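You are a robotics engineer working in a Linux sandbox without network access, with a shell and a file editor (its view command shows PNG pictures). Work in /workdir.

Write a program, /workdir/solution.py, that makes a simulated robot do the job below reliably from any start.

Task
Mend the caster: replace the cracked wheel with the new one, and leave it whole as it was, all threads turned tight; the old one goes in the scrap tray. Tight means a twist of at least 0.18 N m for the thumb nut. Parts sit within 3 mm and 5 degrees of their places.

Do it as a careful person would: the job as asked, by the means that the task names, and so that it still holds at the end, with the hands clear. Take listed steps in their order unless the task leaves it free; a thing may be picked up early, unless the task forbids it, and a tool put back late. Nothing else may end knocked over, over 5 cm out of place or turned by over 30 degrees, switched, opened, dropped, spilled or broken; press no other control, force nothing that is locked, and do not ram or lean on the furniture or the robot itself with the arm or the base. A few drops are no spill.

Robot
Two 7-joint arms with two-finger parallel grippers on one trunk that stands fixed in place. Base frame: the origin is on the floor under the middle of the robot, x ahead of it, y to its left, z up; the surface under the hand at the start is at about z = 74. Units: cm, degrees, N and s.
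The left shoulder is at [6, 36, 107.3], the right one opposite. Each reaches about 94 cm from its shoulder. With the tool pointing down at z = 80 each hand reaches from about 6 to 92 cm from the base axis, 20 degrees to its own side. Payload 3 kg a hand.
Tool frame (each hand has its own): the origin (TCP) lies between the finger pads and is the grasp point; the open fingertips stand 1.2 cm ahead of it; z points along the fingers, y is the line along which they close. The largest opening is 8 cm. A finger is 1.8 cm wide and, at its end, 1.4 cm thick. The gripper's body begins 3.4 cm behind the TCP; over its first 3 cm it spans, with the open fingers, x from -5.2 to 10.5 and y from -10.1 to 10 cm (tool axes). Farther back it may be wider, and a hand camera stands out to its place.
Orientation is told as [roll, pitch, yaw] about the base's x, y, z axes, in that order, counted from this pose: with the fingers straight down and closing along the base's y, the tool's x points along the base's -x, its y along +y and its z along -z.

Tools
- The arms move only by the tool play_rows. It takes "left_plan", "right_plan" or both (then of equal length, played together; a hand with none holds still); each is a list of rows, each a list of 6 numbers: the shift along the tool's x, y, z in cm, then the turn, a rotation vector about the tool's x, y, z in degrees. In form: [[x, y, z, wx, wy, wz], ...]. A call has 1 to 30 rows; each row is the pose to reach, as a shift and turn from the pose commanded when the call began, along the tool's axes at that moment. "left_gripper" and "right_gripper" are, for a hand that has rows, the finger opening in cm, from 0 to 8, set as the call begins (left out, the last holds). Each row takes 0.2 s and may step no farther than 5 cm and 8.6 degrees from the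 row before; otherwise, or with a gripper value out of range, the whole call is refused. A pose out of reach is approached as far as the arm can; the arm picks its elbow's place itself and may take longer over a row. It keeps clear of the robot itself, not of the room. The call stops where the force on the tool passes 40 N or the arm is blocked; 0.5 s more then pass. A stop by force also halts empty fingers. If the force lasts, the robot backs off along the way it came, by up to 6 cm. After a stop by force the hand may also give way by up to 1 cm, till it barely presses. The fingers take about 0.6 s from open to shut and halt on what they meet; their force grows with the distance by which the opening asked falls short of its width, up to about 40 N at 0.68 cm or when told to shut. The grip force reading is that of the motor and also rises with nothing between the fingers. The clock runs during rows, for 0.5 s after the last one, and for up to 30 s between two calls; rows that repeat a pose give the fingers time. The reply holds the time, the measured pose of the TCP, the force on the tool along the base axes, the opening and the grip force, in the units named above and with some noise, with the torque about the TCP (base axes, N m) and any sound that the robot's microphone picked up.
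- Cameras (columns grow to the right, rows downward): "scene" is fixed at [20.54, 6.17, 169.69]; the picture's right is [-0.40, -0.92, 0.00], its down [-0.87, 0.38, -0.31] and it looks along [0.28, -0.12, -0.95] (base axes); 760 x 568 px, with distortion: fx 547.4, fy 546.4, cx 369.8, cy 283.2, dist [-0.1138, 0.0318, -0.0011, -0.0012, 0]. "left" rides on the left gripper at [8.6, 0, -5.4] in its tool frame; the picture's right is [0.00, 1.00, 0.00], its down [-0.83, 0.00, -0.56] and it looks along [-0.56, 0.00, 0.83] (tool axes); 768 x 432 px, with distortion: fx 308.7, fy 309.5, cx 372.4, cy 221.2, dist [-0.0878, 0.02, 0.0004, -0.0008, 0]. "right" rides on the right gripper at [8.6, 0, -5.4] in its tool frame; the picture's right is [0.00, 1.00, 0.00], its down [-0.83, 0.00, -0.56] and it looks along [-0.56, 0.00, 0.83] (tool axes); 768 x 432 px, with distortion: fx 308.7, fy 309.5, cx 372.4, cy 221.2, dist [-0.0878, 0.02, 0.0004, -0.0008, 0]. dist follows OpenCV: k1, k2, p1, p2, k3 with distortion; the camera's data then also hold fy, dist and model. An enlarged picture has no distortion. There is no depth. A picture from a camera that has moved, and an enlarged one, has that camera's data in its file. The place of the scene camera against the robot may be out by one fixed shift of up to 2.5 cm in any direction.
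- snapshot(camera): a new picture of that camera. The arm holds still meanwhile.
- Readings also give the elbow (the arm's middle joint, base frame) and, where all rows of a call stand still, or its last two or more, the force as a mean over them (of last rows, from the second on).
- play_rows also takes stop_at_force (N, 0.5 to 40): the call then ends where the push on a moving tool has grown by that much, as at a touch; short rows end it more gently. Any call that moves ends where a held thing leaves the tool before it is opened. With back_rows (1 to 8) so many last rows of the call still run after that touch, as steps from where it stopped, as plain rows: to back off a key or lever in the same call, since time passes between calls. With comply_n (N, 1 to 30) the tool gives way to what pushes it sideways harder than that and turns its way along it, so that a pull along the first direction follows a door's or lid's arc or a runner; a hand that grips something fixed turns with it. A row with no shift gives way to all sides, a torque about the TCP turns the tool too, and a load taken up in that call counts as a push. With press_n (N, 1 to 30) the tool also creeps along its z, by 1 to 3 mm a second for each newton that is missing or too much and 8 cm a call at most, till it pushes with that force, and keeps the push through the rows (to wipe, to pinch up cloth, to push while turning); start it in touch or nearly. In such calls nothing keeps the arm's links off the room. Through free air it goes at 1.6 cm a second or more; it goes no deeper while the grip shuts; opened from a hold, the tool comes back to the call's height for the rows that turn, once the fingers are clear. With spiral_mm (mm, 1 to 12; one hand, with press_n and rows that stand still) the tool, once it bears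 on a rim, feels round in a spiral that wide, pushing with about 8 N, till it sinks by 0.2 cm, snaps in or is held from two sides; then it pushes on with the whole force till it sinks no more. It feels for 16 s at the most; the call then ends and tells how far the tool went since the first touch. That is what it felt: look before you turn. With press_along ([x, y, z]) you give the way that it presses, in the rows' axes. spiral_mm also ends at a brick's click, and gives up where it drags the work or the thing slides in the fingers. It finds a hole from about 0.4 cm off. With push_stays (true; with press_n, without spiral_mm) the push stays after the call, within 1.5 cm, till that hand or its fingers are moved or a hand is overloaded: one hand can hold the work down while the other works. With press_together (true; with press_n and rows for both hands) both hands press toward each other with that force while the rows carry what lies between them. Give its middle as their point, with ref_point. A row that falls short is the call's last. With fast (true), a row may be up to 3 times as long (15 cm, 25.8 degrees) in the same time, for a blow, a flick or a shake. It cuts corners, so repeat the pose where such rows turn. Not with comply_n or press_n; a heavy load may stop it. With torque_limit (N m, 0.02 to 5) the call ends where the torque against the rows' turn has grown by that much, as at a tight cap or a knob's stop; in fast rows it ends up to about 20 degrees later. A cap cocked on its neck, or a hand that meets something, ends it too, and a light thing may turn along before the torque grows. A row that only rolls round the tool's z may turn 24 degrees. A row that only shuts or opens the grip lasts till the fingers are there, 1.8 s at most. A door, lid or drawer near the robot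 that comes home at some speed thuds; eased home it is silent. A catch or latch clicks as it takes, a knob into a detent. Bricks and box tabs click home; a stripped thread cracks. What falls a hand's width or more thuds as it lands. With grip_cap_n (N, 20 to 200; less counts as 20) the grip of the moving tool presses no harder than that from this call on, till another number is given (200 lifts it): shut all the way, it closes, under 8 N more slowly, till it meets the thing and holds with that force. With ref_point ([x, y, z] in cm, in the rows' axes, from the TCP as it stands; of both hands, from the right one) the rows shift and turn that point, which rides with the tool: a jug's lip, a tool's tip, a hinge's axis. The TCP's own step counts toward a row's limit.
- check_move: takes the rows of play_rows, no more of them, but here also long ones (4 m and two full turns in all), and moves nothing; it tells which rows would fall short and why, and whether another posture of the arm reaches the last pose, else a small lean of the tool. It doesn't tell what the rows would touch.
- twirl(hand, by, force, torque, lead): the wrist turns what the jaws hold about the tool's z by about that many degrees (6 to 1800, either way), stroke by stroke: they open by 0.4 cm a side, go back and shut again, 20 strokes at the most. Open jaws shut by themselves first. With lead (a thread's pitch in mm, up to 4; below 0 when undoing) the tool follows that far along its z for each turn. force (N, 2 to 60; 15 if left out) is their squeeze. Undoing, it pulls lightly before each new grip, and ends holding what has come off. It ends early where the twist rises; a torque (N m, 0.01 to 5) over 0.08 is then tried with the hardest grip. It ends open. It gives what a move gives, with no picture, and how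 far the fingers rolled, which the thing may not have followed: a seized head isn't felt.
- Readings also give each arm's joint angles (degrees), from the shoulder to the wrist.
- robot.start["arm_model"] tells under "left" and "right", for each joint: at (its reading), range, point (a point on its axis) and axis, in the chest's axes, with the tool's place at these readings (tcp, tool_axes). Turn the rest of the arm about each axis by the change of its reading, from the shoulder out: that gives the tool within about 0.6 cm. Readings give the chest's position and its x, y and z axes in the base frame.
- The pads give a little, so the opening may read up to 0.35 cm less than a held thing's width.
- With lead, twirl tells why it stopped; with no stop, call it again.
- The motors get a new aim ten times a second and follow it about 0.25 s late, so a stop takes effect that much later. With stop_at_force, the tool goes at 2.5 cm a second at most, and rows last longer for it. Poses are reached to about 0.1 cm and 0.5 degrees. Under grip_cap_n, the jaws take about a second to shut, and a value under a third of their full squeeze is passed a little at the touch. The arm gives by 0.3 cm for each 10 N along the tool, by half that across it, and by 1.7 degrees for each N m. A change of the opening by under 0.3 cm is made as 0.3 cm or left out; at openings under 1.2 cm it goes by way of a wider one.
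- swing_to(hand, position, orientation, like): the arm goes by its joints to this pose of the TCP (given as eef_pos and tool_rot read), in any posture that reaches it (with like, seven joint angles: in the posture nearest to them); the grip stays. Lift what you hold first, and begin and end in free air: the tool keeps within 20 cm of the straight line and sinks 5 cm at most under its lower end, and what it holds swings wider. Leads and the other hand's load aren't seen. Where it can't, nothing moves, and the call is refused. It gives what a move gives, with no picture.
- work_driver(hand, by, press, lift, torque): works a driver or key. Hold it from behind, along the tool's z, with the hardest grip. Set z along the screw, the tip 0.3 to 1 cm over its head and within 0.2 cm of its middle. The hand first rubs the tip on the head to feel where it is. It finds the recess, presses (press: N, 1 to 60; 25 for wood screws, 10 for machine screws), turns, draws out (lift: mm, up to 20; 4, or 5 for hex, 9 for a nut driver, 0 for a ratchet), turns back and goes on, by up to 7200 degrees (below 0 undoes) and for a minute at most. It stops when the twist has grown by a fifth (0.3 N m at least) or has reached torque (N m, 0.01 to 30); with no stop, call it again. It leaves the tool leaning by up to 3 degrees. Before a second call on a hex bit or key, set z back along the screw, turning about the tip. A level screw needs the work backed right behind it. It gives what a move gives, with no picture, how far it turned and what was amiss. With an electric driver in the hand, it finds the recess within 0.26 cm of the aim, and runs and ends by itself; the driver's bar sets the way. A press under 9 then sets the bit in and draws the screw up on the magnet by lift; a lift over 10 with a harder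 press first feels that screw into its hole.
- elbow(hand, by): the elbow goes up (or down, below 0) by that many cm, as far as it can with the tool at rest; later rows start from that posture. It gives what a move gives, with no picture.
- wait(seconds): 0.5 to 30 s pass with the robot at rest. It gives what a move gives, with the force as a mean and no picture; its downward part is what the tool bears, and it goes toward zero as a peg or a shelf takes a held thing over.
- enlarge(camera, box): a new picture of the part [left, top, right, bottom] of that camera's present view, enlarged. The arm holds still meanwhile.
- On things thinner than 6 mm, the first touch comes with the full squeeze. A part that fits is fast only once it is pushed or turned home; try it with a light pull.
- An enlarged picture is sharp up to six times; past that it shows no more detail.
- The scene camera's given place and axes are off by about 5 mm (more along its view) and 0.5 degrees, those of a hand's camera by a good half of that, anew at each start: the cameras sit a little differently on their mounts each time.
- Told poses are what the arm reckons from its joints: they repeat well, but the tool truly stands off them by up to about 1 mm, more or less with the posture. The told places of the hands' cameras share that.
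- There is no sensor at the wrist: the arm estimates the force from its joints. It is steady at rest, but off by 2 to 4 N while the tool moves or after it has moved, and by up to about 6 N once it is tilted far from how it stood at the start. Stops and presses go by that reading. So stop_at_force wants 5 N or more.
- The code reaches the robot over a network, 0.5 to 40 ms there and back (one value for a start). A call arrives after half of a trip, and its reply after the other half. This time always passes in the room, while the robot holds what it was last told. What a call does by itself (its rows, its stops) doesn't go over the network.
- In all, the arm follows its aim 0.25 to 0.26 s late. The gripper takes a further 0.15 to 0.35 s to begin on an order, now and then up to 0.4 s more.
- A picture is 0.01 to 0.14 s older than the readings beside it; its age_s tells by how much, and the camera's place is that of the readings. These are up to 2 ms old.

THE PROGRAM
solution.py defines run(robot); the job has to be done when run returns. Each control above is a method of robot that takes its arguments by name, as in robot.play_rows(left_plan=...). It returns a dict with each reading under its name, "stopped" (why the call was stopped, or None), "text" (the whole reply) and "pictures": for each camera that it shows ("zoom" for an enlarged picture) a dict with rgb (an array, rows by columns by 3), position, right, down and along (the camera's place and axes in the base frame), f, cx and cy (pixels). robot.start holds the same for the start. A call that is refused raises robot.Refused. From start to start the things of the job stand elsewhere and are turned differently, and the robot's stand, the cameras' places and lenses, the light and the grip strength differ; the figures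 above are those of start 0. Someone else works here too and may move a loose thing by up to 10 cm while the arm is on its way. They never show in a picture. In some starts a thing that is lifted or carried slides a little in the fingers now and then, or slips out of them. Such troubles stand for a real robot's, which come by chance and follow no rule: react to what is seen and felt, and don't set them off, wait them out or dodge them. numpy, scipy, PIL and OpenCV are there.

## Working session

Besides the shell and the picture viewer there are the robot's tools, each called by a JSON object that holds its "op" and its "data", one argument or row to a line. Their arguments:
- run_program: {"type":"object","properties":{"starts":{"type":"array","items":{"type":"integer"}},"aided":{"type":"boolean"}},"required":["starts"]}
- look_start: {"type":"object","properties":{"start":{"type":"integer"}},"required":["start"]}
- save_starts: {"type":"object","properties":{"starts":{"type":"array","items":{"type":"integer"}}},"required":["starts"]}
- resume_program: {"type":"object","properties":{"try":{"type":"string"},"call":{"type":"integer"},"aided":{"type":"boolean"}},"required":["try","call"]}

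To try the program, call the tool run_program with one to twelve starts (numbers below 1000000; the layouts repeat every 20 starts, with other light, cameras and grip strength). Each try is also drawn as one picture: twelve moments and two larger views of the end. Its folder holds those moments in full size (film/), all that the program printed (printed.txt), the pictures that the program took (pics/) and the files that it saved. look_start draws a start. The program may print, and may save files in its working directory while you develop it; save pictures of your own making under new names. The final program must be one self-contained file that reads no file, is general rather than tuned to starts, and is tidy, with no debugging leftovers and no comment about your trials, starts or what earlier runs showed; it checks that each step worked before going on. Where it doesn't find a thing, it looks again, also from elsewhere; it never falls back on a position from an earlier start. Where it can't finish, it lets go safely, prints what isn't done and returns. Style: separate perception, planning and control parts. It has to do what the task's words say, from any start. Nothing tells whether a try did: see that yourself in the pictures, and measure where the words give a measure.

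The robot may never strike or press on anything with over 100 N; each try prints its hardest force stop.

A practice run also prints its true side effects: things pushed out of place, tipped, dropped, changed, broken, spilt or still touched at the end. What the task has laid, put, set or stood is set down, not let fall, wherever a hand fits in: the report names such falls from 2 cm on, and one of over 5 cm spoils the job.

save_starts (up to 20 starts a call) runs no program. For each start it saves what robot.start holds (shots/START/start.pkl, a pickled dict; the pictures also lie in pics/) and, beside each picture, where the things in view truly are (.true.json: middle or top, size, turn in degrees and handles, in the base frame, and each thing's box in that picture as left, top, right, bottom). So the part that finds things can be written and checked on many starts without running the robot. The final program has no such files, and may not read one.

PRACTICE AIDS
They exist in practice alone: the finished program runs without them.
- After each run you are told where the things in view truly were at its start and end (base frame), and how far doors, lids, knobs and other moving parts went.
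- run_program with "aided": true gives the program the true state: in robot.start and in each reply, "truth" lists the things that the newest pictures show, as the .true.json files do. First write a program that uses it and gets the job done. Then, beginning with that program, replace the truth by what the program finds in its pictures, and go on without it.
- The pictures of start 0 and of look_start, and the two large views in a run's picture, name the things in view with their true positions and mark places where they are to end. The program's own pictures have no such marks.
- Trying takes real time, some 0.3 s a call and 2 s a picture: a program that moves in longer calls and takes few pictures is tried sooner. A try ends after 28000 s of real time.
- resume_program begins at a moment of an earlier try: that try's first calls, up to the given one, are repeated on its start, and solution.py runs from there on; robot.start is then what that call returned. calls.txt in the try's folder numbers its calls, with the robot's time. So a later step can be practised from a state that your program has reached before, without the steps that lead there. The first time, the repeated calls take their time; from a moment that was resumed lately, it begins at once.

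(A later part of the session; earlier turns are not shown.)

```bash
cd /workdir; grep -n "DROPPED\|Trouble" runs/042_start157/log.txt | cut -c1-200; awk '/DROPPED 10 13/{f=1} f' runs/042_start157/log.txt | cut -c1-260 | head -120
```

```text
36:[79] ## DROPPED 13 26 [('thumb nut', array([ 8.92, -1.79,  0.57]), 0)] 427 7
37:[79] ## Trouble: dropped on purpose. 427 7
62:[107] ## DROPPED 15 16 [('side plate', array([16.73, -2.41,  0.17]), 0)] 483 10
63:[107] ## Trouble: dropped on purpose. 483 10
89:[133] ## DROPPED 5 21 [('cracked wheel', array([ 4.07, -3.9 ,  0.67]), 0)] 537 14
90:[133] ## Trouble: dropped on purpose. 537 14
109:[158] ## DROPPED 9 12 [('cracked wheel', array([ 5.95, -8.87,  0.67]), 0)] 597 17
110:[158] ## Trouble: dropped on purpose. 597 17
151:[208] ## DROPPED 7 9 [('new wheel', array([ 6.53, -0.34,  1.47]), 149)] 717 23
152:[208] ## Trouble: dropped on purpose. 717 23
242:[330] ## DROPPED 10 13 [('side plate', array([8.11, 1.94, 0.17]), 180)] 985 37
243:[330] ## Trouble: dropped on purpose. 985 37
262:[353] ## Trouble: the right arm stopped: stopped in row 20 (right hand): the arm was blocked (forearm on something outside); the commanded pose is now the measured one. 1050 42
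266:[357] ## Trouble: the side plate met something on its way down. 1065 43
311:[407] ## Trouble: the thumb nut did not come up with the hand. 1201 50
[330] ## DROPPED 10 13 [('side plate', array([8.11, 1.94, 0.17]), 180)] 985 37
[330] ## Trouble: dropped on purpose. 985 37
[331]     set_jaws right 3.98 -> None | at P([42.69  0.16 85.86] y88.9 t0.3) F[-0.5, 0.5, 0.1] w3.96 g0.1 None  
[332]     lift  -> True | at P([42.71  0.14 86.7 ] y88.8 t0.3) F[-0.1, 0.9, 0.5] w3.96 g0.0 None  
[332] > locate side plate right
[334]     looks_like V76 side plate Fit(P([42.46 -1.38 82.15] y-91.2 t0.0) s0.33) -> False [-1.   -0.01  0.33]
[334] > search side plate right
[337]     find_tray V77 -> P([36.12 23.12 75.13] y0.0 t0.0) 
[337]     find_vise V77 -> [43.93  6.62 75.13] 
[338]     fit_vise V78 [43.93  6.62 75.13] -> Fit(P([42.73 -1.15 75.13] y-90.3 t0.0) s0.78) 
[338]     find_spots V77 side plate -> [[ 44.75 -10.    75.13], [43.    3.   75.13], [43.   -7.5  75.13]] 
[341]     looks_like V79 side plate Fit(P([43.73 -8.08 75.15] y121.6 t0.0) s0.99) -> True [-0.04  0.02  0.51]
[343]     fit_caster V80 P([42.73 -1.15 75.13] y-90.3 t0.0) [new wheel] -> Fit(P([42.71 -1.26 75.13] y-91.1 t0.0) s0.86) 
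[343] > pick side plate P([43.73 -8.08 75.15] y121.6 t0.0)
[348]     sink_to right P([44.52 -9.36 76.84] y-148.4 t45.0) 9.00 -> True | at P([44.46 -9.36 76.82] y-148.1 t45.0) F[-0.3, 0.6, 0.3] w7.95 g0.1 None  
[349]     set_jaws right 0 -> None | at P([44.47 -9.37 76.82] y-148.2 t45.0) F[-0.4, 0.5, -0.1] w5.68 g41.7 None  
[351]     lift  -> True | at P([44.46 -9.38 85.98] y-148.1 t45.0) F[-0.7, 0.4, 0.2] w5.68 g42.2 None  
[352] > set_down P([ 50.66 -29.91  76.8 ] y178.9 t45.0)
[352]     plan_carry right P([44.52 -9.36 86.  ] y-148.4 t45.0) P([ 50.66 -29.91  86.  ] y178.9 t45.0) -> [P([ 47.94 -10.38  86.  ] y-154.5 t0.0)] 
[352]     keep_low [P([44.52 -9.36 86.  ] y-148.4 t45.0), P([44.52 -9.36 86.  ] y-148.4 t45.0), P([45.  -9.5 86. ] y-149.3 t38.6), P([45.49 -9.65 86.  ] y-150.1 t32.1), P([45.98 -9.8  86.  ] y-151.0 t25.7), P([46.47 -9.94 86.  ] y-151.9 t19.3)] 81.60 arr [[P([
[353] ## Trouble: the right arm stopped: stopped in row 20 (right hand): the arm was blocked (forearm on something outside); the commanded pose is now the measured one. 1050 42
[354]     lift  -> True | at P([ 50.37 -28.17  86.02] y-178.4 t41.5) F[1.4, 0.3, -0.1] w5.64 g41.4 None  
[355] > set_down P([ 50.66 -29.91  76.8 ] y178.9 t45.0)
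[357]     sink_to right P([ 50.66 -29.91  76.  ] y178.9 t45.0) 7.00 -> False | at P([ 50.7  -29.91  80.67] y179.0 t45.2) F[0.0, 0.7, 0.7] w5.64 g41.6 stopped in row 15 (right hand): the arm was blocked (forearm on someth  
[357] ## Trouble: the side plate met something on its way down. 1065 43
[358]     lift  -> True | at P([ 50.68 -29.92  85.97] y178.9 t45.2) F[-1.0, -0.3, -1.0] w5.64 g41.4 None  
[359] > set_down P([52.74 18.1  76.8 ] y133.9 t45.0)
[359]     plan_carry right P([ 50.7  -29.91  86.01] y179.0 t45.2) P([52.74 18.1  86.01] y133.9 t45.0) -> [P([53.97 -7.45 86.01] y173.2 t0.0), P([54.22 13.54 86.01] y159.4 t0.0)] 
[359]     keep_low [P([ 50.7  -29.91  86.01] y179.0 t45.2), P([ 50.7  -29.91  86.01] y179.0 t45.2), P([ 51.06 -27.41  86.01] y178.4 t40.2), P([ 51.43 -24.92  86.01] y177.7 t35.2), P([ 51.79 -22.42  86.01] y177.1 t30.1), P([ 52.15 -19.93  86.01] y176.4 t25.1)] 
[363]     sink_to right P([52.74 18.1  76.  ] y133.9 t45.0) 7.00 -> False | at P([52.79 18.16 76.87] y134.1 t44.8) F[-2.9, -0.5, 0.5] w5.64 g40.5 stopped in row 14 (right hand): the force on the tool changed by as mu  
[364]     set_jaws right 6.94 -> None | at P([52.78 18.15 76.87] y133.8 t44.7) F[-3.0, -0.2, 0.6] w6.96 g0.0 None  
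[366]     lift  -> True | at P([52.71 18.08 86.69] y133.9 t44.7) F[-0.7, 0.8, 0.7] w6.96 g0.0 None  
[366] > locate side plate right
[370]     looks_like V81 side plate Fit(P([53.89 19.21 75.16] y43.8 t0.0) s1.00) -> True [0.12 0.02 0.47]
[372]     fit_caster V82 P([42.71 -1.26 75.13] y-91.1 t0.0) [new wheel] -> Fit(P([42.73 -1.3  75.13] y-91.2 t0.0) s0.83) 
[372] > pick side plate P([53.89 19.21 75.16] y43.8 t0.0)
[376]     untwist right -> None | at P([42.8   4.73 97.15] y92.8 t0.1) F[-0.8, -0.3, 1.1] w6.96 g0.0 None  [57.9, 7.4, -10.2, 125.0, 1.9, 47.8, -46.2]
[380]     sink_to right P([52.81 18.18 76.56] y-136.2 t0.0) 9.00 -> True | at P([52.87 18.2  76.56] y-136.3 t0.1) F[-1.3, 1.3, 1.0] w4.75 g0.0 None  
[381]     set_jaws right 0 -> None | at P([52.88 18.2  76.57] y-136.3 t0.1) F[-1.3, 1.2, 0.9] w2.71 g41.7 None  
[383]     lift  -> True | at P([52.84 18.21 85.76] y-136.3 t0.1) F[-0.4, 1.2, 0.3] w2.71 g41.7 None  
[384]     fit_held V83 side plate P([52.84 18.21 85.76] y-136.3 t0.1) P([-1.44 -0.03 -1.4 ] y-179.9 t0.1) -> Fit(P([53.83 19.2  84.25] y43.7 t0.4) s0.90) 
[384]     see_held  -> P([53.83 19.2  84.25] y43.7 t0.4) in hand P([-1.4  -0.03 -1.51] y-180.0 t0.3)
[384] > fit_on 
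[384]     plan_carry right P([52.81 18.18 85.85] y-136.2 t0.0) P([42.67 -6.39 85.85] y88.8 t0.3) -> [P([54.22 13.54 85.85] y178.8 t0.0), P([54.01 -4.45 85.85] y124.8 t0.0)] 
[384]     keep_low [P([52.81 18.18 85.85] y-136.2 t0.0), P([52.81 18.18 85.85] y-136.2 t0.0), P([53.01 17.51 85.85] y-142.6 t0.0), P([53.21 16.85 85.85] y-149.0 t0.0), P([53.41 16.19 85.85] y-155.5 t0.0), P([53.61 15.53 85.85] y-161.9 t0.0)] 81.45 arr [[P([63.
[387]     fit_held V84 side plate P([42.76  0.14 85.83] y89.1 t0.2) P([-1.4  -0.03 -1.51] y-180.0 t0.3) -> Fit(P([42.75 -1.06 84.27] y-90.6 t0.3) s0.95) 
[387]     see_held  -> P([42.75 -1.06 84.27] y-90.6 t0.3) in hand P([-1.2  -0.   -1.57] y-179.7 t0.5)
[389]     sink_to right P([42.76 -0.09 82.54] y88.5 t0.5) 8.00 -> False | at P([42.81 -0.05 84.72] y88.6 t0.6) F[0.5, 1.5, -0.5] w2.71 g41.5 stopped in row 12 (right hand): the force on the tool changed by as mu  
[390]     fit_held V85 side plate P([42.81 -0.05 84.72] y88.6 t0.6) P([-1.2  -0.   -1.57] y-179.7 t0.5) -> Fit(P([42.82 -1.29 83.18] y-91.1 t0.9) s0.94) 
[390]     see_held  -> P([42.82 -1.29 83.18] y-91.1 t0.9) in hand P([-1.23 -0.03 -1.55] y-179.7 t0.6)
[390]     gap_to_seat  -> 1.65 
[391]     feel_round right 8.00 -> None | at P([42.72  0.08 82.95] y88.2 t0.7) F[0.0, 1.0, 0.5] w2.71 g42.2 stopped in row 5 (right hand): it sank and bears again, or is held fro  
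[392]     fit_held V86 side plate P([42.72  0.08 82.95] y88.2 t0.7) P([-1.23 -0.03 -1.55] y-179.7 t0.6) -> Fit(P([42.69 -1.22 81.46] y-91.6 t0.9) s0.85) 
[392]     see_held  -> P([42.69 -1.22 81.46] y-91.6 t0.9) in hand P([-1.31 -0.   -1.48] y-179.8 t0.3)
[392]     gap_to_seat  -> -0.07 
[393]     set_jaws right 3.98 -> None | at P([42.72  0.08 82.95] y88.2 t0.7) F[0.4, 0.8, -0.4] w3.99 g0.0 None  
[394]     lift  -> True | at P([42.75  0.04 86.71] y88.2 t0.7) F[-0.3, -0.3, -0.7] w3.99 g0.1 None  
[394] > locate side plate right
[396]     looks_like V87 side plate Fit(P([42.71 -1.33 81.57] y-91.6 t0.0) s0.93) -> True [-0.31  0.02  0.47]
[396] ## Done: fit the side plate. 1180 50
[396] > bring thumb nut is_on_stud fit_on
[396] > locate thumb nut right
[399]     looks_like V88 thumb nut Fit(P([ 41.06 -10.16  75.04] y7.1 t0.0) s0.79) -> True [-0.38  0.22  1.2 ]
[401]     fit_caster V89 P([42.71 -1.33 75.13] y-91.2 t0.0) [new wheel, side plate] -> Fit(P([42.71 -1.24 75.13] y-91.6 t0.0) s0.81) 
[401] > pick thumb nut P([ 41.06 -10.16  75.04] y7.1 t0.0)
[405]     sink_to right P([ 41.06 -10.16  76.49] y82.1 t0.0) 9.00 -> True | at P([ 41.09 -10.11  76.52] y82.0 t0.3) F[-1.0, -0.7, 0.5] w4.59 g0.1 None  
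[406]     set_jaws right 0 -> None | at P([ 41.09 -10.12  76.52] y82.0 t0.3) F[-1.1, -0.9, 0.6] w2.51 g41.6 None  
[407] !! stopped in row 13 (right hand): the held thing left the tool; the commanded pose is now the measured one [] [41.01, -10.19, 81.26]
[407]     lift  -> False | at P([ 41.01 -10.19  81.26] y82.0 t0.3) F[0.4, 1.3, 0.5] w0.0 g31.8 stopped in row 13 (right hand): the held thing left the tool; the comm  
[407] ## Trouble: the thumb nut did not come up with the hand. 1201 50
[408]     set_jaws right 3.80 -> None | at P([ 41.01 -10.19  81.26] y82.0 t0.3) F[0.5, 1.2, 0.4] w3.8 g0.1 None  
[409]     lift  -> True | at P([ 41.   -10.17  86.68] y82.0 t0.3) F[0.4, 0.5, -0.5] w3.8 g0.0 None  
[409] > locate thumb nut right
[411]     looks_like V90 thumb nut Fit(P([42.65 -1.45 81.82] y-82.7 t0.0) s0.36) -> False [-0.32  0.02  0.51]
[411] > search thumb nut right
[414]     find_tray V91 -> P([36.12 23.12 75.13] y0.0 t0.0) 
[414]     find_vise V91 -> [43.93  6.62 75.13] 
[415]     fit_vise V92 [43.93  6.62 75.13] -> Fit(P([42.69 -1.14 75.13] y-90.3 t0.0) s0.74) 
[415]     find_spots V91 thumb nut -> [[ 40.75 -10.    75.13]] 
[418]     looks_like V93 thumb nut Fit(P([ 40.85 -10.15  75.06] y4.0 t0.0) s0.76) -> True [-0.42  0.23  1.22]
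[420]     fit_caster V94 P([42.69 -1.14 75.13] y-90.3 t0.0) [new wheel, side plate] -> Fit(P([42.7  -1.26 75.13] y-91.5 t0.0) s0.83) 
[420] > pick thumb nut P([ 40.85 -10.15  75.06] y4.0 t0.0)
[424]     sink_to right P([ 40.85 -10.15  76.51] y49.0 t0.0) 9.00 -> True | at P([ 40.86 -10.1   76.49] y49.0 t0.1) F[1.4, 0.3, 1.1] w4.59 g0.1 None  
[425]     set_jaws right 0 -> None | at P([ 40.86 -10.1   76.49] y49.0 t0.1) F[1.2, 0.5, 0.9] w2.51 g42.0 None  
[427]     lift  -> True | at P([ 40.83 -10.17  85.71] y48.9 t0.1) F[-0.9, 0.6, 0.5] w2.51 g41.4 None  
[428]     fit_held V95 thumb nut P([ 40.83 -10.17  85.71] y48.9 t0.1) P([-0.05 -0.02 -1.43] y-45.0 t0.1) -> Fit(P([ 40.78 -10.16  84.35] y7.9 t0.3) s0.79) 
[428]     see_held  -> P([ 40.78 -10.16  84.35] y7.9 t0.3) in hand P([-0.02  0.05 -1.36] y-41.0 t0.5)
[428] > fit_on 
[428]     plan_carry right P([ 40.85 -10.15  85.76] y49.0 t0.0) P([42.66 -7.75 85.7 ] y88.5 t0.5) -> [] 
[428]     keep_low [P([ 40.85 -10.15  85.76] y49.0 t0.0), P([ 40.85 -10.15  85.76] y49.0 t0.0), P([41.15 -9.75 85.75] y55.6 t0.1), P([41.45 -9.35 85.74] y62.1 t0.2), P([41.76 -8.95 85.73] y68.7 t0.2), P([42.06 -8.55 85.72] y75.3 t0.3)] 81.30 arr [[P([63.54 -1.
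[430]     fit_held V96 thumb nut P([42.71 -1.2  85.67] y88.3 t0.5) P([-0.02  0.05 -1.36] y-41.0 t0.5) -> Fit(P([42.72 -1.24 84.28] y47.6 t0.1) s0.80) 
[430]     see_held  -> P([42.72 -1.24 84.28] y47.6 t0.1) in hand P([-0.05 -0.   -1.38] y-40.7 t0.4)
[432]     sink_to right P([42.7  -1.22 83.87] y88.5 t0.4) 8.00 -> False | at P([42.69 -1.25 84.44] y88.3 t0.5) F[0.0, 0.0, -0.5] w2.51 g42.0 stopped in row 10 (right hand): the force on the tool changed by as mu  
[433]     fit_held V97 thumb nut P([42.69 -1.25 84.44] y88.3 t0.5) P([-0.05 -0.   -1.38] y-40.7 t0.4) -> Fit(P([42.7  -1.29 83.03] y46.9 t0.1) s0.75) 
[433]     see_held  -> P([42.7  -1.29 83.03] y46.9 t0.1) in hand P([-0.05  0.   -1.4 ] y-41.4 t0.6)
[433]     gap_to_seat  -> 0.00 
[434]     twirl right 2160.00 ->  | at P([42.69 -1.38 84.06] y-92.7 t0.6) F[0.1, 0.2, -0.3] w3.93 g0.1 None 1080.0 
[435]     lift  -> True | at P([42.68 -1.42 86.7 ] y-92.7 t0.6) F[0.7, 0.4, -0.3] w3.93 g0.1 None  
[435] > locate thumb nut right
[439]     looks_like V98 thumb nut Fit(P([42.72 -1.29 82.71] y-104.3 t0.0) s0.97) -> True [-0.63  0.25  1.23]
[443]     sink_to right P([42.72 -1.29 84.16] y90.7 t0.0) 9.00 -> True | at P([42.7  -1.28 84.21] y90.7 t0.3) F[0.2, -0.2, 1.5] w4.65 g0.0 None  
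[444]     twirl right 1422.33 ->  | at P([42.66 -1.33 83.97] y-99.9 t0.4) F[-0.3, 0.4, 2.2] w3.93 g0.0 None 1090.0 
[445]     lift  -> True | at P([42.67 -1.29 86.67] y-99.9 t0.4) F[0.6, 1.8, -0.4] w3.93 g0.1 None  
[445] > bring thumb nut is_on_stud fit_on
[445] > locate thumb nut right
[450]     untwist right -> None | at P([42.64 -1.31 97.13] y88.2 t0.1) F[0.3, 0.3, 0.6] w3.93 g0.1 None  [98.5, 0.7, -55.1, 134.0, 0.7, 45.6, -45.2]
[452]     looks_like V99 thumb nut Fit(P([42.69 -1.3  82.44] y-81.6 t0.0) s0.97) -> True [-0.72  0.26  1.27]
[456]     untwist right -> None | at P([42.9   4.67 97.08] y92.8 t0.2) F[-0.2, 0.6, -0.2] w3.93 g0.1 None  [44.0, 7.3, 3.8, 125.1, -0.3, 47.5, -44.8]
[459]     sink_to right P([42.69 -1.3  83.89] y83.4 t0.0) 9.00 -> True | at P([42.71 -1.28 83.96] y83.5 t0.3) F[1.3, -1.2, 1.2] w4.62 g0.1 None  
[460]     twirl right 443.45 -> the twist at the wrist rose to the torque asked for | at P([42.71 -1.29 83.96] y63.8 t0.1) F[-0.5, 0.4, -0.3] w4.03 g0.0 the twist at the wrist rose to the torque asked for 12.0 
[463]     looks_like V100 thumb nut Fit(P([42.69 -1.33 82.41] y-98.0 t0.0) s0.99) -> True [-0.61  0.24  1.23]
[467]     sink_to right P([42.69 -1.33 83.86] y97.0 t0.0) 9.00 -> True | at P([42.69 -1.33 83.8 ] y97.0 t0.2) F[-0.1, 1.8, -0.2] w4.65 g0.2 None  
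[468]     set_jaws right 0 -> None | at P([42.67 -1.33 83.8 ] y97.1 t0.2) F[-0.7, 1.6, -0.4] w2.51 g41.7 None  
[470]     set_jaws right 3.80 -> None | at P([42.67 -1.35 83.81] y95.3 t0.2) F[-0.1, 0.3, -0.2] w3.83 g0.0 None  
[473]     looks_like V101 thumb nut Fit(P([42.71 -1.33 82.42] y-102.8 t0.0) s0.97) -> True [-0.71  0.25  1.26]
[477]     sink_to right P([42.71 -1.33 83.87] y92.2 t0.0) 9.00 -> True | at P([42.7  -1.28 83.93] y92.6 t0.1) F[-0.4, 0.1, -0.7] w4.62 g0.1 None  
[478]     set_jaws right 0 -> None | at P([42.67 -1.29 83.92] y92.7 t0.1) F[-1.1, -0.2, -0.6] w2.51 g42.2 None  
[480]     set_jaws right 3.80 -> None | at P([42.67 -1.26 83.92] y88.8 t0.1) F[-0.8, 0.8, -0.1] w3.83 g0.1 None  
[483]     looks_like V102 thumb nut Fit(P([42.68 -1.33 82.44] y-76.4 t0.0) s0.97) -> True [-0.65  0.25  1.24]
[487]     sink_to right P([42.68 -1.33 83.89] y88.6 t0.0) 9.00 -> True | at P([42.71 -1.35 83.87] y88.2 t0.0) F[0.0, -0.8, 0.8] w4.62 g0.1 None  
```

View /workdir/runs/042_start157/film.png

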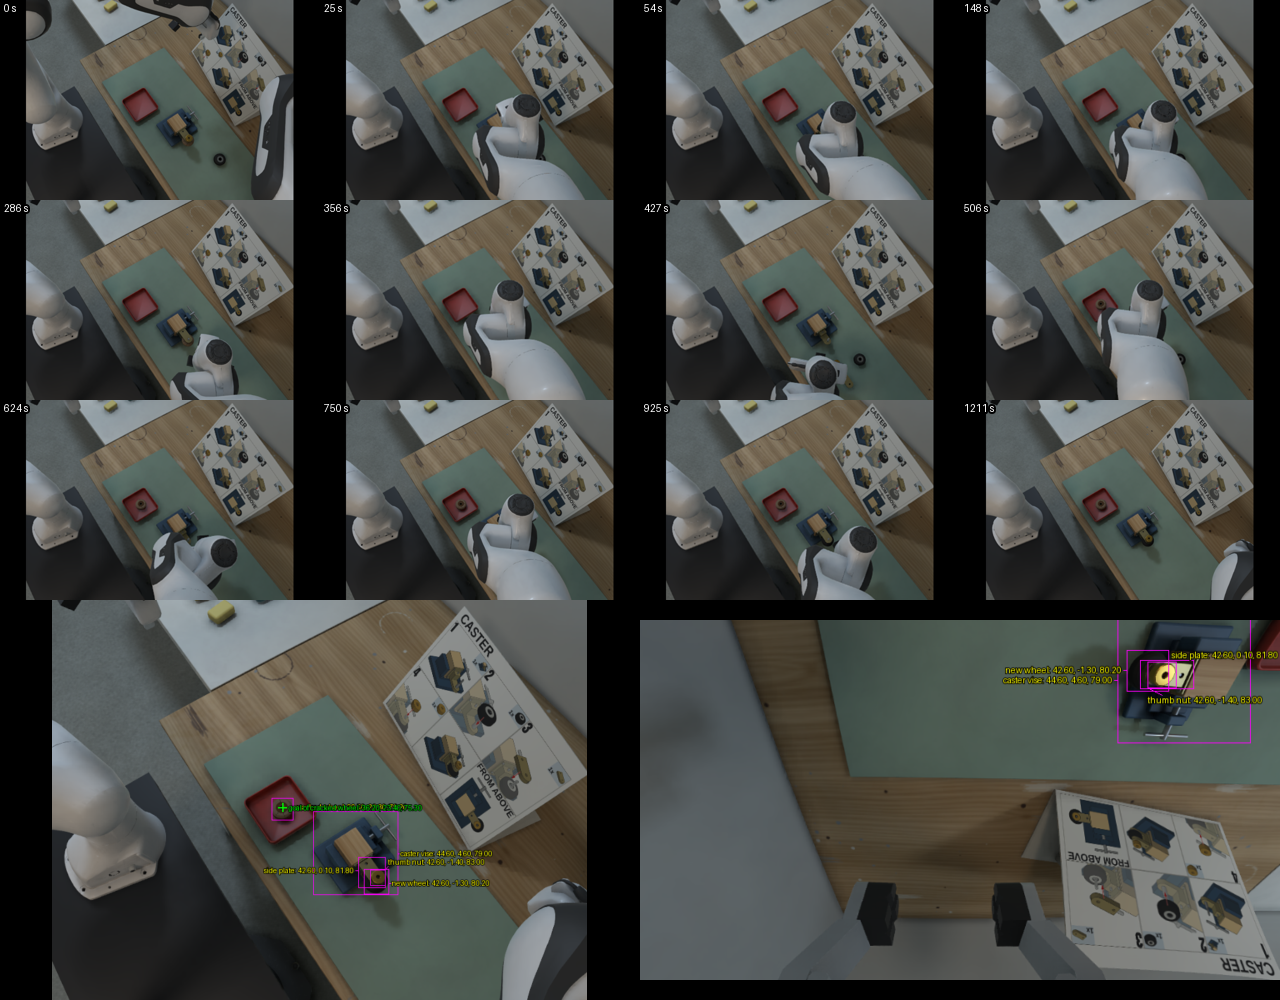

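```bash
cd /workdir; awk '$1>=341 && $1<=366' runs/042_start157/joints.txt | cut -c1-200; sed -n '/^35[2-7]/p' runs/042_start157/calls.txt | cut -c1-300; grep -n "gap_to_seat\|feel_round\|Trouble" runs/042_start155/log.txt | cut -c1-220
```

```text
342 play_rows [42.73, 4.82, 86.68] [19.89, -24.5, 134.49] [32.9, 19.1, 14.8, 127.6, -8.8, 34.2, -35.3] [-12.3, 33.1, 134.19] [-17.1, -48.2, -18.2, 151.2, -13.9, 75.9, -26.0] 0.07 None
345 play_rows [44.46, -9.38, 86.82] [25.5, -49.01, 130.11] [-53.7, 40.3, 75.4, 149.3, -145.2, 32.2, -68.1] [-12.3, 33.1, 134.19] [-17.1, -48.1, -18.2, 151.2, -13.9, 75.9, -26.0] 0.02 None
346 play_rows [44.53, -9.34, 86.77] [25.5, -48.91, 130.01] [-53.4, 40.3, 75.3, 149.2, -145.0, 32.4, -68.0] [-12.3, 33.1, 134.19] [-17.1, -48.2, -18.2, 151.2, -13.9, 75.9, -26.0] 0.0 None
347 play_rows [44.47, -9.38, 78.23] [31.2, -49.59, 122.99] [-42.7, 53.1, 60.1, 145.6, -158.0, 41.4, -66.0] [-12.3, 33.1, 134.19] [-17.1, -48.2, -18.2, 151.2, -13.9, 75.9, -26.0] -0.05 None
348 play_rows [44.46, -9.36, 76.82] [31.91, -49.5, 121.91] [-41.3, 54.9, 57.9, 144.7, -159.9, 42.4, -65.5] [-12.3, 33.1, 134.19] [-17.1, -48.2, -18.2, 151.2, -13.9, 75.9, -26.0] 0.09 None
349 play_rows [44.47, -9.37, 76.82] [31.91, -49.4, 121.92] [-41.2, 54.8, 57.9, 144.7, -159.8, 42.4, -65.6] [-12.3, 33.1, 134.19] [-17.1, -48.2, -18.2, 151.2, -13.9, 75.9, -26.0] 0.11 None
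350 play_rows [44.48, -9.39, 84.79] [27.0, -49.29, 128.4] [-50.7, 43.5, 71.4, 148.8, -148.1, 35.0, -67.7] [-12.3, 33.1, 134.19] [-17.1, -48.2, -18.2, 151.2, -13.9, 75.9, -26.0] -0.04 None
351 play_rows [44.46, -9.38, 85.98] [26.1, -49.1, 129.41] [-52.4, 41.6, 73.8, 149.1, -146.2, 33.5, -67.9] [-12.3, 33.1, 134.19] [-17.1, -48.2, -18.2, 151.2, -13.9, 75.9, -26.0] -0.1 None
353 play_rows [50.4, -28.18, 81.68] [22.41, -47.59, 133.1] [-55.4, 28.0, 56.8, 147.5, -149.5, 30.6, -45.1] [-12.3, 33.1, 134.19] [-17.1, -48.2, -18.2, 151.2, -13.9, 75.9, -26.0] 0.02 stopped in row 20
354 play_rows [50.37, -28.17, 86.02] [18.8, -43.61, 136.39] [-60.4, 17.3, 63.6, 147.9, -146.2, 21.8, -41.8] [-12.3, 33.1, 134.19] [-17.1, -48.2, -18.2, 151.2, -13.9, 75.9, -26.0] 0.09 None
356 play_rows [50.65, -29.88, 86.06] [18.29, -43.81, 136.48] [-63.6, 17.0, 65.6, 149.4, -150.8, 25.8, -36.0] [-12.3, 33.1, 134.19] [-17.1, -48.2, -18.2, 151.2, -13.9, 75.9, -26.0] 0.02 None
357 play_rows [50.7, -29.91, 80.67] [22.8, -47.6, 132.8] [-53.5, 28.3, 53.6, 148.5, -155.3, 35.7, -38.4] [-12.3, 33.1, 134.19] [-17.1, -48.2, -18.2, 151.2, -13.9, 75.9, -26.0] 0.04 stopped in row 15 (
358 play_rows [50.68, -29.92, 85.97] [18.39, -42.49, 136.81] [-59.1, 14.9, 61.9, 149.1, -152.2, 25.2, -32.9] [-12.3, 33.1, 134.19] [-17.1, -48.2, -18.2, 151.2, -13.9, 75.9, -26.0] 0.02 None
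360 play_rows [54.09, 14.09, 85.95] [33.19, -25.6, 122.21] [8.5, 52.6, 49.0, 91.1, -51.8, 58.3, -81.1] [-12.3, 33.1, 134.19] [-17.1, -48.2, -18.2, 151.2, -13.9, 75.9, -26.0] 0.08 None
361 play_rows [52.83, 18.08, 81.6] [26.7, -12.19, 115.69] [42.0, 62.0, 27.7, 68.2, -67.7, 84.2, -47.0] [-12.3, 33.1, 134.19] [-17.1, -48.2, -18.2, 151.2, -13.9, 75.9, -26.0] 0.32 None
362 play_rows [52.78, 18.15, 78.33] [26.7, -11.6, 113.6] [43.1, 65.7, 26.5, 65.8, -68.3, 82.7, -46.1] [-12.3, 33.1, 134.19] [-17.1, -48.2, -18.2, 151.2, -13.9, 75.9, -26.0] 0.41 None
363 play_rows [52.79, 18.16, 76.87] [26.68, -11.31, 112.49] [43.7, 67.6, 25.9, 64.2, -68.2, 82.3, -46.4] [-12.3, 33.1, 134.19] [-17.1, -48.2, -18.2, 151.2, -13.9, 75.9, -26.0] 0.42 stopped in row 14 (
364 play_rows [52.78, 18.15, 76.87] [26.69, -11.3, 112.61] [43.5, 67.3, 25.9, 64.8, -68.4, 81.8, -45.7] [-12.3, 33.1, 134.19] [-17.1, -48.2, -18.2, 151.2, -13.9, 75.9, -26.0] 0.38 None
365 play_rows [52.74, 18.08, 84.76] [26.31, -12.59, 117.78] [42.0, 58.1, 27.3, 70.1, -65.6, 84.8, -48.2] [-12.3, 33.1, 134.19] [-17.1, -48.2, -18.2, 151.2, -13.9, 75.9, -26.0] 0.13 None
366 play_rows [52.71, 18.08, 86.69] [25.99, -12.89, 118.8] [41.8, 56.2, 27.6, 70.8, -64.9, 85.6, -49.1] [-12.3, 33.1, 134.19] [-17.1, -48.2, -18.2, 151.2, -13.9, 75.9, -26.0] -0.06 None
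352 793.4 s check_move
353 799.6 s play_rows
354 802.5 s play_rows
355 803.5 s check_move
356 804.9 s play_rows
357 809.3 s play_rows
36:[77] ## Trouble: dropped on purpose. 429 7
101:[153] ## Trouble: dropped on purpose. 611 16
127:[184]     gap_to_seat  -> 1.94 
128:[185]     feel_round right 8.00 -> None | at P([ 67.7  -12.11  80.74] y116.1 t0.1) F[-1.4, 0.6, 2.8] w4.62 g35.5 stopped in row 5 (right hand): it sank and bears again, or is held fro  
131:[186]     gap_to_seat  -> -0.01 
155:[210]     gap_to_seat  -> 1.64 
156:[211]     feel_round right 8.00 -> None | at P([ 67.07 -10.8   83.95] y115.7 t0.7) F[-0.2, -0.5, 1.6] w2.72 g36.8 stopped in row 5 (right hand): it sank and bears again, or is held fro  
159:[212]     gap_to_seat  -> 0.95 
160:[212] ## Trouble: the side plate does not find its seat. 766 23
185:[240]     gap_to_seat  -> 1.60 
186:[241]     feel_round right 8.00 -> None | at P([ 67.1  -10.86  82.75] y115.6 t0.9) F[-0.7, -1.1, 1.2] w2.74 g35.5 stopped in row 5 (right hand): it sank and bears again, or is held fro  
189:[242]     gap_to_seat  -> -0.16 
213:[266]     gap_to_seat  -> -0.00 
```

```bash
cd /workdir; awk '/Done: fit the new wheel/{f=1} f' runs/042_start155/log.txt | cut -c1-260 | head -60; echo; awk '/DROPPED 14 17/{f=1} f' runs/042_start152/log.txt | cut -c1-260 | head -30
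```

```text
[190] ## Done: fit the new wheel. 698 20
[190] > bring side plate is_seated fit_on
[190] > locate side plate right
[194]     looks_like V43 side plate Fit(P([ 71.37 -26.36  74.98] y-64.0 t0.0) s1.00) -> True [-0.17  0.03  0.53]
[197]     fit_caster V44 P([ 67.71 -12.18  75.01] y-63.7 t0.0) [new wheel] -> Fit(P([ 67.75 -12.14  75.01] y-64.2 t0.0) s0.90) 
[197] > pick side plate P([ 71.37 -26.36  74.98] y-64.0 t0.0)
[201]     sink_to right P([ 70.71 -25.01  76.38] y116.0 t0.0) 9.00 -> True | at P([ 70.75 -25.05  76.39] y115.9 t0.2) F[-0.5, -2.1, 1.8] w4.82 g0.0 None  
[202]     set_jaws right 0 -> None | at P([ 70.75 -25.04  76.41] y115.9 t0.2) F[-0.2, -1.2, 2.2] w2.74 g36.1 None  
[204]     lift  -> True | at P([ 70.72 -25.02  85.68] y115.9 t0.2) F[-1.7, -1.8, -1.7] w2.74 g36.3 None  
[205]     fit_held V45 side plate P([ 70.72 -25.02  85.68] y115.9 t0.2) P([-1.44  0.02 -1.41] y-179.9 t0.2) -> Fit(P([ 71.31 -26.28  84.17] y-64.0 t1.1) s0.90) 
[205]     see_held  -> P([ 71.31 -26.28  84.17] y-64.0 t1.1) in hand P([-1.39  0.03 -1.52] y-179.9 t1.2)
[205] > fit_on 
[205]     plan_carry right P([ 70.71 -25.01  85.75] y116.0 t0.0) P([ 66.99 -17.35  85.75] y115.7 t1.2) -> [P([ 70.81 -18.95  85.75] y117.3 t0.0)] 
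[205]     keep_low [P([ 70.71 -25.01  85.75] y116.0 t0.0), P([ 70.71 -25.01  85.75] y116.0 t0.0), P([ 70.75 -22.99  85.75] y116.5 t0.0), P([ 70.78 -20.97  85.75] y116.9 t0.0), P([ 70.81 -18.95  85.75] y117.3 t0.0), P([ 68.9  -18.15  85.75] y116.5 t0.6)] 81.35 
[207]     fit_held V46 side plate P([ 67.21 -10.86  85.7 ] y115.7 t1.0) P([-1.39  0.03 -1.52] y-179.9 t1.2) -> Fit(P([ 67.7  -12.02  84.12] y-64.2 t0.2) s0.90) 
[207]     see_held  -> P([ 67.7  -12.02  84.12] y-64.2 t0.2) in hand P([-1.24  0.04 -1.59] y-179.9 t1.0)
[209]     sink_to right P([ 67.26 -10.98  82.43] y115.7 t1.0) 8.00 -> False | at P([ 67.34 -10.96  84.59] y115.7 t1.0) F[-1.0, 0.4, 3.0] w2.74 g36.0 stopped in row 12 (right hand): the force on the tool changed by as mu  
[210]     fit_held V47 side plate P([ 67.34 -10.96  84.59] y115.7 t1.0) P([-1.24  0.04 -1.59] y-179.9 t1.0) -> Fit(P([ 67.83 -12.1   83.05] y-64.2 t0.1) s0.91) 
[210]     see_held  -> P([ 67.83 -12.1   83.05] y-64.2 t0.1) in hand P([-1.22  0.03 -1.55] y-179.9 t1.0)
[210]     gap_to_seat  -> 1.64 
[211]     feel_round right 8.00 -> None | at P([ 67.07 -10.8   83.95] y115.7 t0.7) F[-0.2, -0.5, 1.6] w2.72 g36.8 stopped in row 5 (right hand): it sank and bears again, or is held fro  
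[212]     fit_held V48 side plate P([ 67.07 -10.8   83.95] y115.7 t0.7) P([-1.22  0.03 -1.55] y-179.9 t1.0) -> Fit(P([ 67.57 -12.01  82.36] y-64.1 t1.9) s0.90) 
[212]     see_held  -> P([ 67.57 -12.01  82.36] y-64.1 t1.9) in hand P([-1.31  0.06 -1.58] y-179.8 t1.9)
[212]     gap_to_seat  -> 0.95 
[212] ## Trouble: the side plate does not find its seat. 766 23
[213]     lift  -> True | at P([ 67.05 -10.82  85.82] y115.8 t0.5) F[-1.6, -2.1, -2.0] w2.72 g35.9 None  
[214] > set_down P([ 70.75 -25.03  76.58] y115.8 t1.5)
[214]     plan_carry right P([ 66.88 -17.3   85.84] y115.7 t0.7) P([ 70.75 -25.03  85.84] y115.8 t1.5) -> [P([ 70.81 -18.95  85.84] y117.1 t0.0)] 
[214]     keep_low [P([ 67.07 -10.8   85.84] y115.7 t0.7), P([ 67.01 -12.97  85.84] y115.7 t0.7), P([ 66.94 -15.13  85.84] y115.7 t0.7), P([ 66.88 -17.3   85.84] y115.7 t0.7), P([ 68.84 -18.12  85.84] y116.4 t0.3), P([ 70.81 -18.95  85.84] y117.1 t0.0)] 81.44 
[217]     sink_to right P([ 70.75 -25.03  75.78] y115.8 t1.5) 7.00 -> False | at P([ 70.84 -25.01  76.43] y116.1 t1.2) F[-2.0, -1.5, 1.1] w2.72 g35.8 stopped in row 15 (right hand): the force on the tool changed by as mu  
[218]     set_jaws right 3.98 -> None | at P([ 70.83 -24.99  76.43] y116.1 t1.7) F[-1.0, -1.5, 1.2] w4.02 g0.0 None  
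[220]     lift  -> True | at P([ 70.77 -24.95  86.57] y116.1 t1.7) F[-1.1, -1.5, -0.9] w4.02 g0.0 None  
[220] > locate side plate right
[224]     looks_like V49 side plate Fit(P([ 71.4  -26.33  74.96] y-63.7 t0.0) s1.00) -> True [-0.09  0.03  0.54]
[227]     fit_caster V50 P([ 67.75 -12.14  75.01] y-64.2 t0.0) [new wheel] -> Fit(P([ 67.75 -12.13  75.01] y-64.3 t0.0) s0.88) 
[227] > pick side plate P([ 71.4  -26.33  74.96] y-63.7 t0.0)
[231]     sink_to right P([ 70.74 -24.99  76.36] y116.3 t0.0) 9.00 -> True | at P([ 70.74 -25.05  76.34] y116.0 t0.4) F[-2.4, -0.3, 1.5] w4.82 g0.1 None  
[232]     set_jaws right 0 -> None | at P([ 70.72 -25.06  76.35] y116.0 t0.4) F[-2.5, -1.0, 1.8] w2.74 g36.0 None  
[234]     lift  -> True | at P([ 70.69 -24.96  85.59] y116.0 t0.4) F[-2.0, -2.0, -1.7] w2.74 g35.5 None  
[235]     fit_held V51 side plate P([ 70.69 -24.96  85.59] y116.0 t0.4) P([-1.43 -0.03 -1.39] y-179.7 t0.4) -> Fit(P([ 71.24 -26.23  84.16] y-63.7 t0.7) s0.92) 
[235]     see_held  -> P([ 71.24 -26.23  84.16] y-63.7 t0.7) in hand P([-1.38  0.06 -1.44] y-179.7 t1.0)
[235] > fit_on 
[235]     plan_carry right P([ 70.74 -24.99  85.68] y116.3 t0.0) P([ 67.   -17.34  85.68] y115.4 t1.0) -> [P([ 70.81 -18.95  85.68] y117.3 t0.0)] 
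[235]     keep_low [P([ 70.74 -24.99  85.68] y116.3 t0.0), P([ 70.74 -24.99  85.68] y116.3 t0.0), P([ 70.76 -22.97  85.68] y116.6 t0.0), P([ 70.79 -20.96  85.68] y116.9 t0.0), P([ 70.81 -18.95  85.68] y117.3 t0.0), P([ 68.9  -18.14  85.68] y116.3 t0.5)] 81.28 
[237]     fit_held V52 side plate P([ 67.15 -10.78  85.55] y115.5 t1.2) P([-1.38  0.06 -1.44] y-179.7 t1.0) -> Fit(P([ 67.66 -11.95  84.03] y-64.5 t0.1) s0.93) 
[237]     see_held  -> P([ 67.66 -11.95  84.03] y-64.5 t0.1) in hand P([-1.25  0.06 -1.54] y-180.0 t1.1)
[239]     sink_to right P([ 67.24 -10.96  82.38] y115.6 t1.1) 8.00 -> False | at P([ 67.22 -10.86  84.53] y115.5 t1.2) F[-1.9, -0.5, 0.7] w2.74 g35.9 stopped in row 11 (right hand): the force on the tool changed by as mu  
[240]     fit_held V53 side plate P([ 67.22 -10.86  84.53] y115.5 t1.2) P([-1.25  0.06 -1.54] y-180.0 t1.1) -> Fit(P([ 67.73 -12.03  83.01] y-64.4 t0.2) s0.92) 
[240]     see_held  -> P([ 67.73 -12.03  83.01] y-64.4 t0.2) in hand P([-1.25  0.06 -1.54] y-179.9 t1.0)
[240]     gap_to_seat  -> 1.60 
[241]     feel_round right 8.00 -> None | at P([ 67.1  -10.86  82.75] y115.6 t0.9) F[-0.7, -1.1, 1.2] w2.74 g35.5 stopped in row 5 (right hand): it sank and bears again, or is held fro  
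[242]     fit_held V54 side plate P([ 67.1  -10.86  82.75] y115.6 t0.9) P([-1.25  0.06 -1.54] y-179.9 t1.0) -> Fit(P([ 67.67 -12.11  81.25] y-64.2 t0.9) s0.89) 
[242]     see_held  -> P([ 67.67 -12.11  81.25] y-64.2 t0.9) in hand P([-1.35  0.04 -1.52] y-179.8 t1.8)
[242]     gap_to_seat  -> -0.16 
[243]     set_jaws right 3.98 -> None | at P([ 67.1  -10.86  82.75] y115.6 t0.9) F[-0.5, -1.6, 1.1] w3.94 g0.0 None  
[244]     lift  -> True | at P([ 67.04 -10.86  86.58] y115.6 t0.9) F[-1.6, -1.0, -0.2] w3.94 g0.0 None  
[244] > locate side plate right
[246]     looks_like V55 side plate Fit(P([ 67.75 -12.19  81.46] y-64.1 t0.0) s0.94) -> True [-0.21  0.01  0.51]
[246] ## Done: fit the side plate. 859 27
[246] > bring thumb nut is_on_stud fit_on

[147] ## DROPPED 14 17 [('new wheel', array([ 4.3 , -1.85,  0.76]), 0)] 593 15
[147] ## Trouble: dropped on purpose. 593 15
[148]     set_jaws right 5.70 -> None | at P([56.06 -0.48 85.62] y114.0 t0.9) F[0.9, 0.5, 0.6] w5.75 g0.0 None  
[149]     lift  -> True | at P([56.05 -0.48 86.58] y113.9 t0.9) F[1.1, 3.7, -1.4] w5.75 g0.1 None  
[149] > locate new wheel right
[151]     looks_like V30 new wheel Fit(P([56.33 -0.73 78.23] y-66.3 t0.0) s0.42) -> False [-0.24  0.01  0.17]
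[151] > search new wheel right
[155]     find_tray V31 -> P([46.62 27.62 75.04] y0.0 t0.0) 
[155]     find_vise V31 -> [54.35  7.19 75.04] 
[156]     fit_vise V32 [54.35  7.19 75.04] -> Fit(P([56.21 -0.43 75.04] y-66.5 t0.0) s0.84) 
[156]     find_spots V31 new wheel -> [[56.   -5.   75.04]] 
[159]     looks_like V33 new wheel Fit(P([56.28 -5.18 75.06] y0.0 t0.0) s1.00) -> True [-1.03 -0.13  0.07]
[162]     fit_caster V34 P([56.21 -0.43 75.04] y-66.5 t0.0) [] -> Fit(P([56.25 -0.53 75.04] y-66.3 t0.0) s0.86) 
[162] > pick new wheel P([56.28 -5.18 75.06] y0.0 t0.0)
[166]     sink_to right P([56.28 -5.18 76.73] y75.0 t25.0) 9.00 -> True | at P([56.13 -5.22 76.65] y75.3 t24.8) F[0.4, 1.1, -0.5] w6.51 g0.1 None  
[167]     set_jaws right 0 -> None | at P([56.22 -5.23 76.68] y75.4 t24.9) F[0.4, 1.3, -0.9] w0.0 g31.9 None  
[167] ## Trouble: the jaws missed the new wheel. 630 17
[168]     set_jaws right 5.70 -> None | at P([56.22 -5.23 76.68] y75.4 t24.9) F[0.4, 1.3, -0.9] w5.7 g0.1 None  
[170]     lift  -> True | at P([56.14 -5.24 86.51] y75.4 t24.9) F[1.4, -0.4, 0.3] w5.7 g0.2 None  
[170] > locate new wheel right
[174]     untwist right -> None | at P([56.25 -5.16 97.01] y76.5 t0.1) F[0.3, 0.9, -1.6] w5.7 g0.1 None  [26.1, 13.6, 5.7, 116.5, -1.9, 50.0, -43.7]
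[176]     looks_like V35 new wheel Fit(P([55.08 -4.1  75.38] y0.0 t0.0) s0.29) -> False [0.02 0.01 0.06]
[179]     looks_like V36 new wheel Fit(P([56.11 -5.61 75.7 ] y0.0 t0.0) s0.25) -> False [-0.05  0.01  0.05]
[179] > search new wheel right
[182]     find_tray V37 -> P([46.75 27.62 75.04] y0.0 t0.0) 
[182]     find_vise V37 -> [54.35  7.12 75.04] 
[183]     fit_vise V38 [54.35  7.12 75.04] -> Fit(P([56.24 -0.46 75.04] y-66.5 t0.0) s0.83) 
[183]     find_spots V37 new wheel -> [[ 62.   -10.    75.04], [ 65.   -10.    75.04], [ 63.25 -12.75  75.04], [52.    1.5  75.04]] 
[186]     looks_like V39 new wheel Fit(P([ 62.65 -10.34  75.06] y0.0 t0.0) s1.00) -> True [-1.11 -0.13  0.06]
[189]     fit_caster V40 P([56.24 -0.46 75.04] y-66.5 t0.0) [] -> Fit(P([56.26 -0.54 75.04] y-66.4 t0.0) s0.90) 
```

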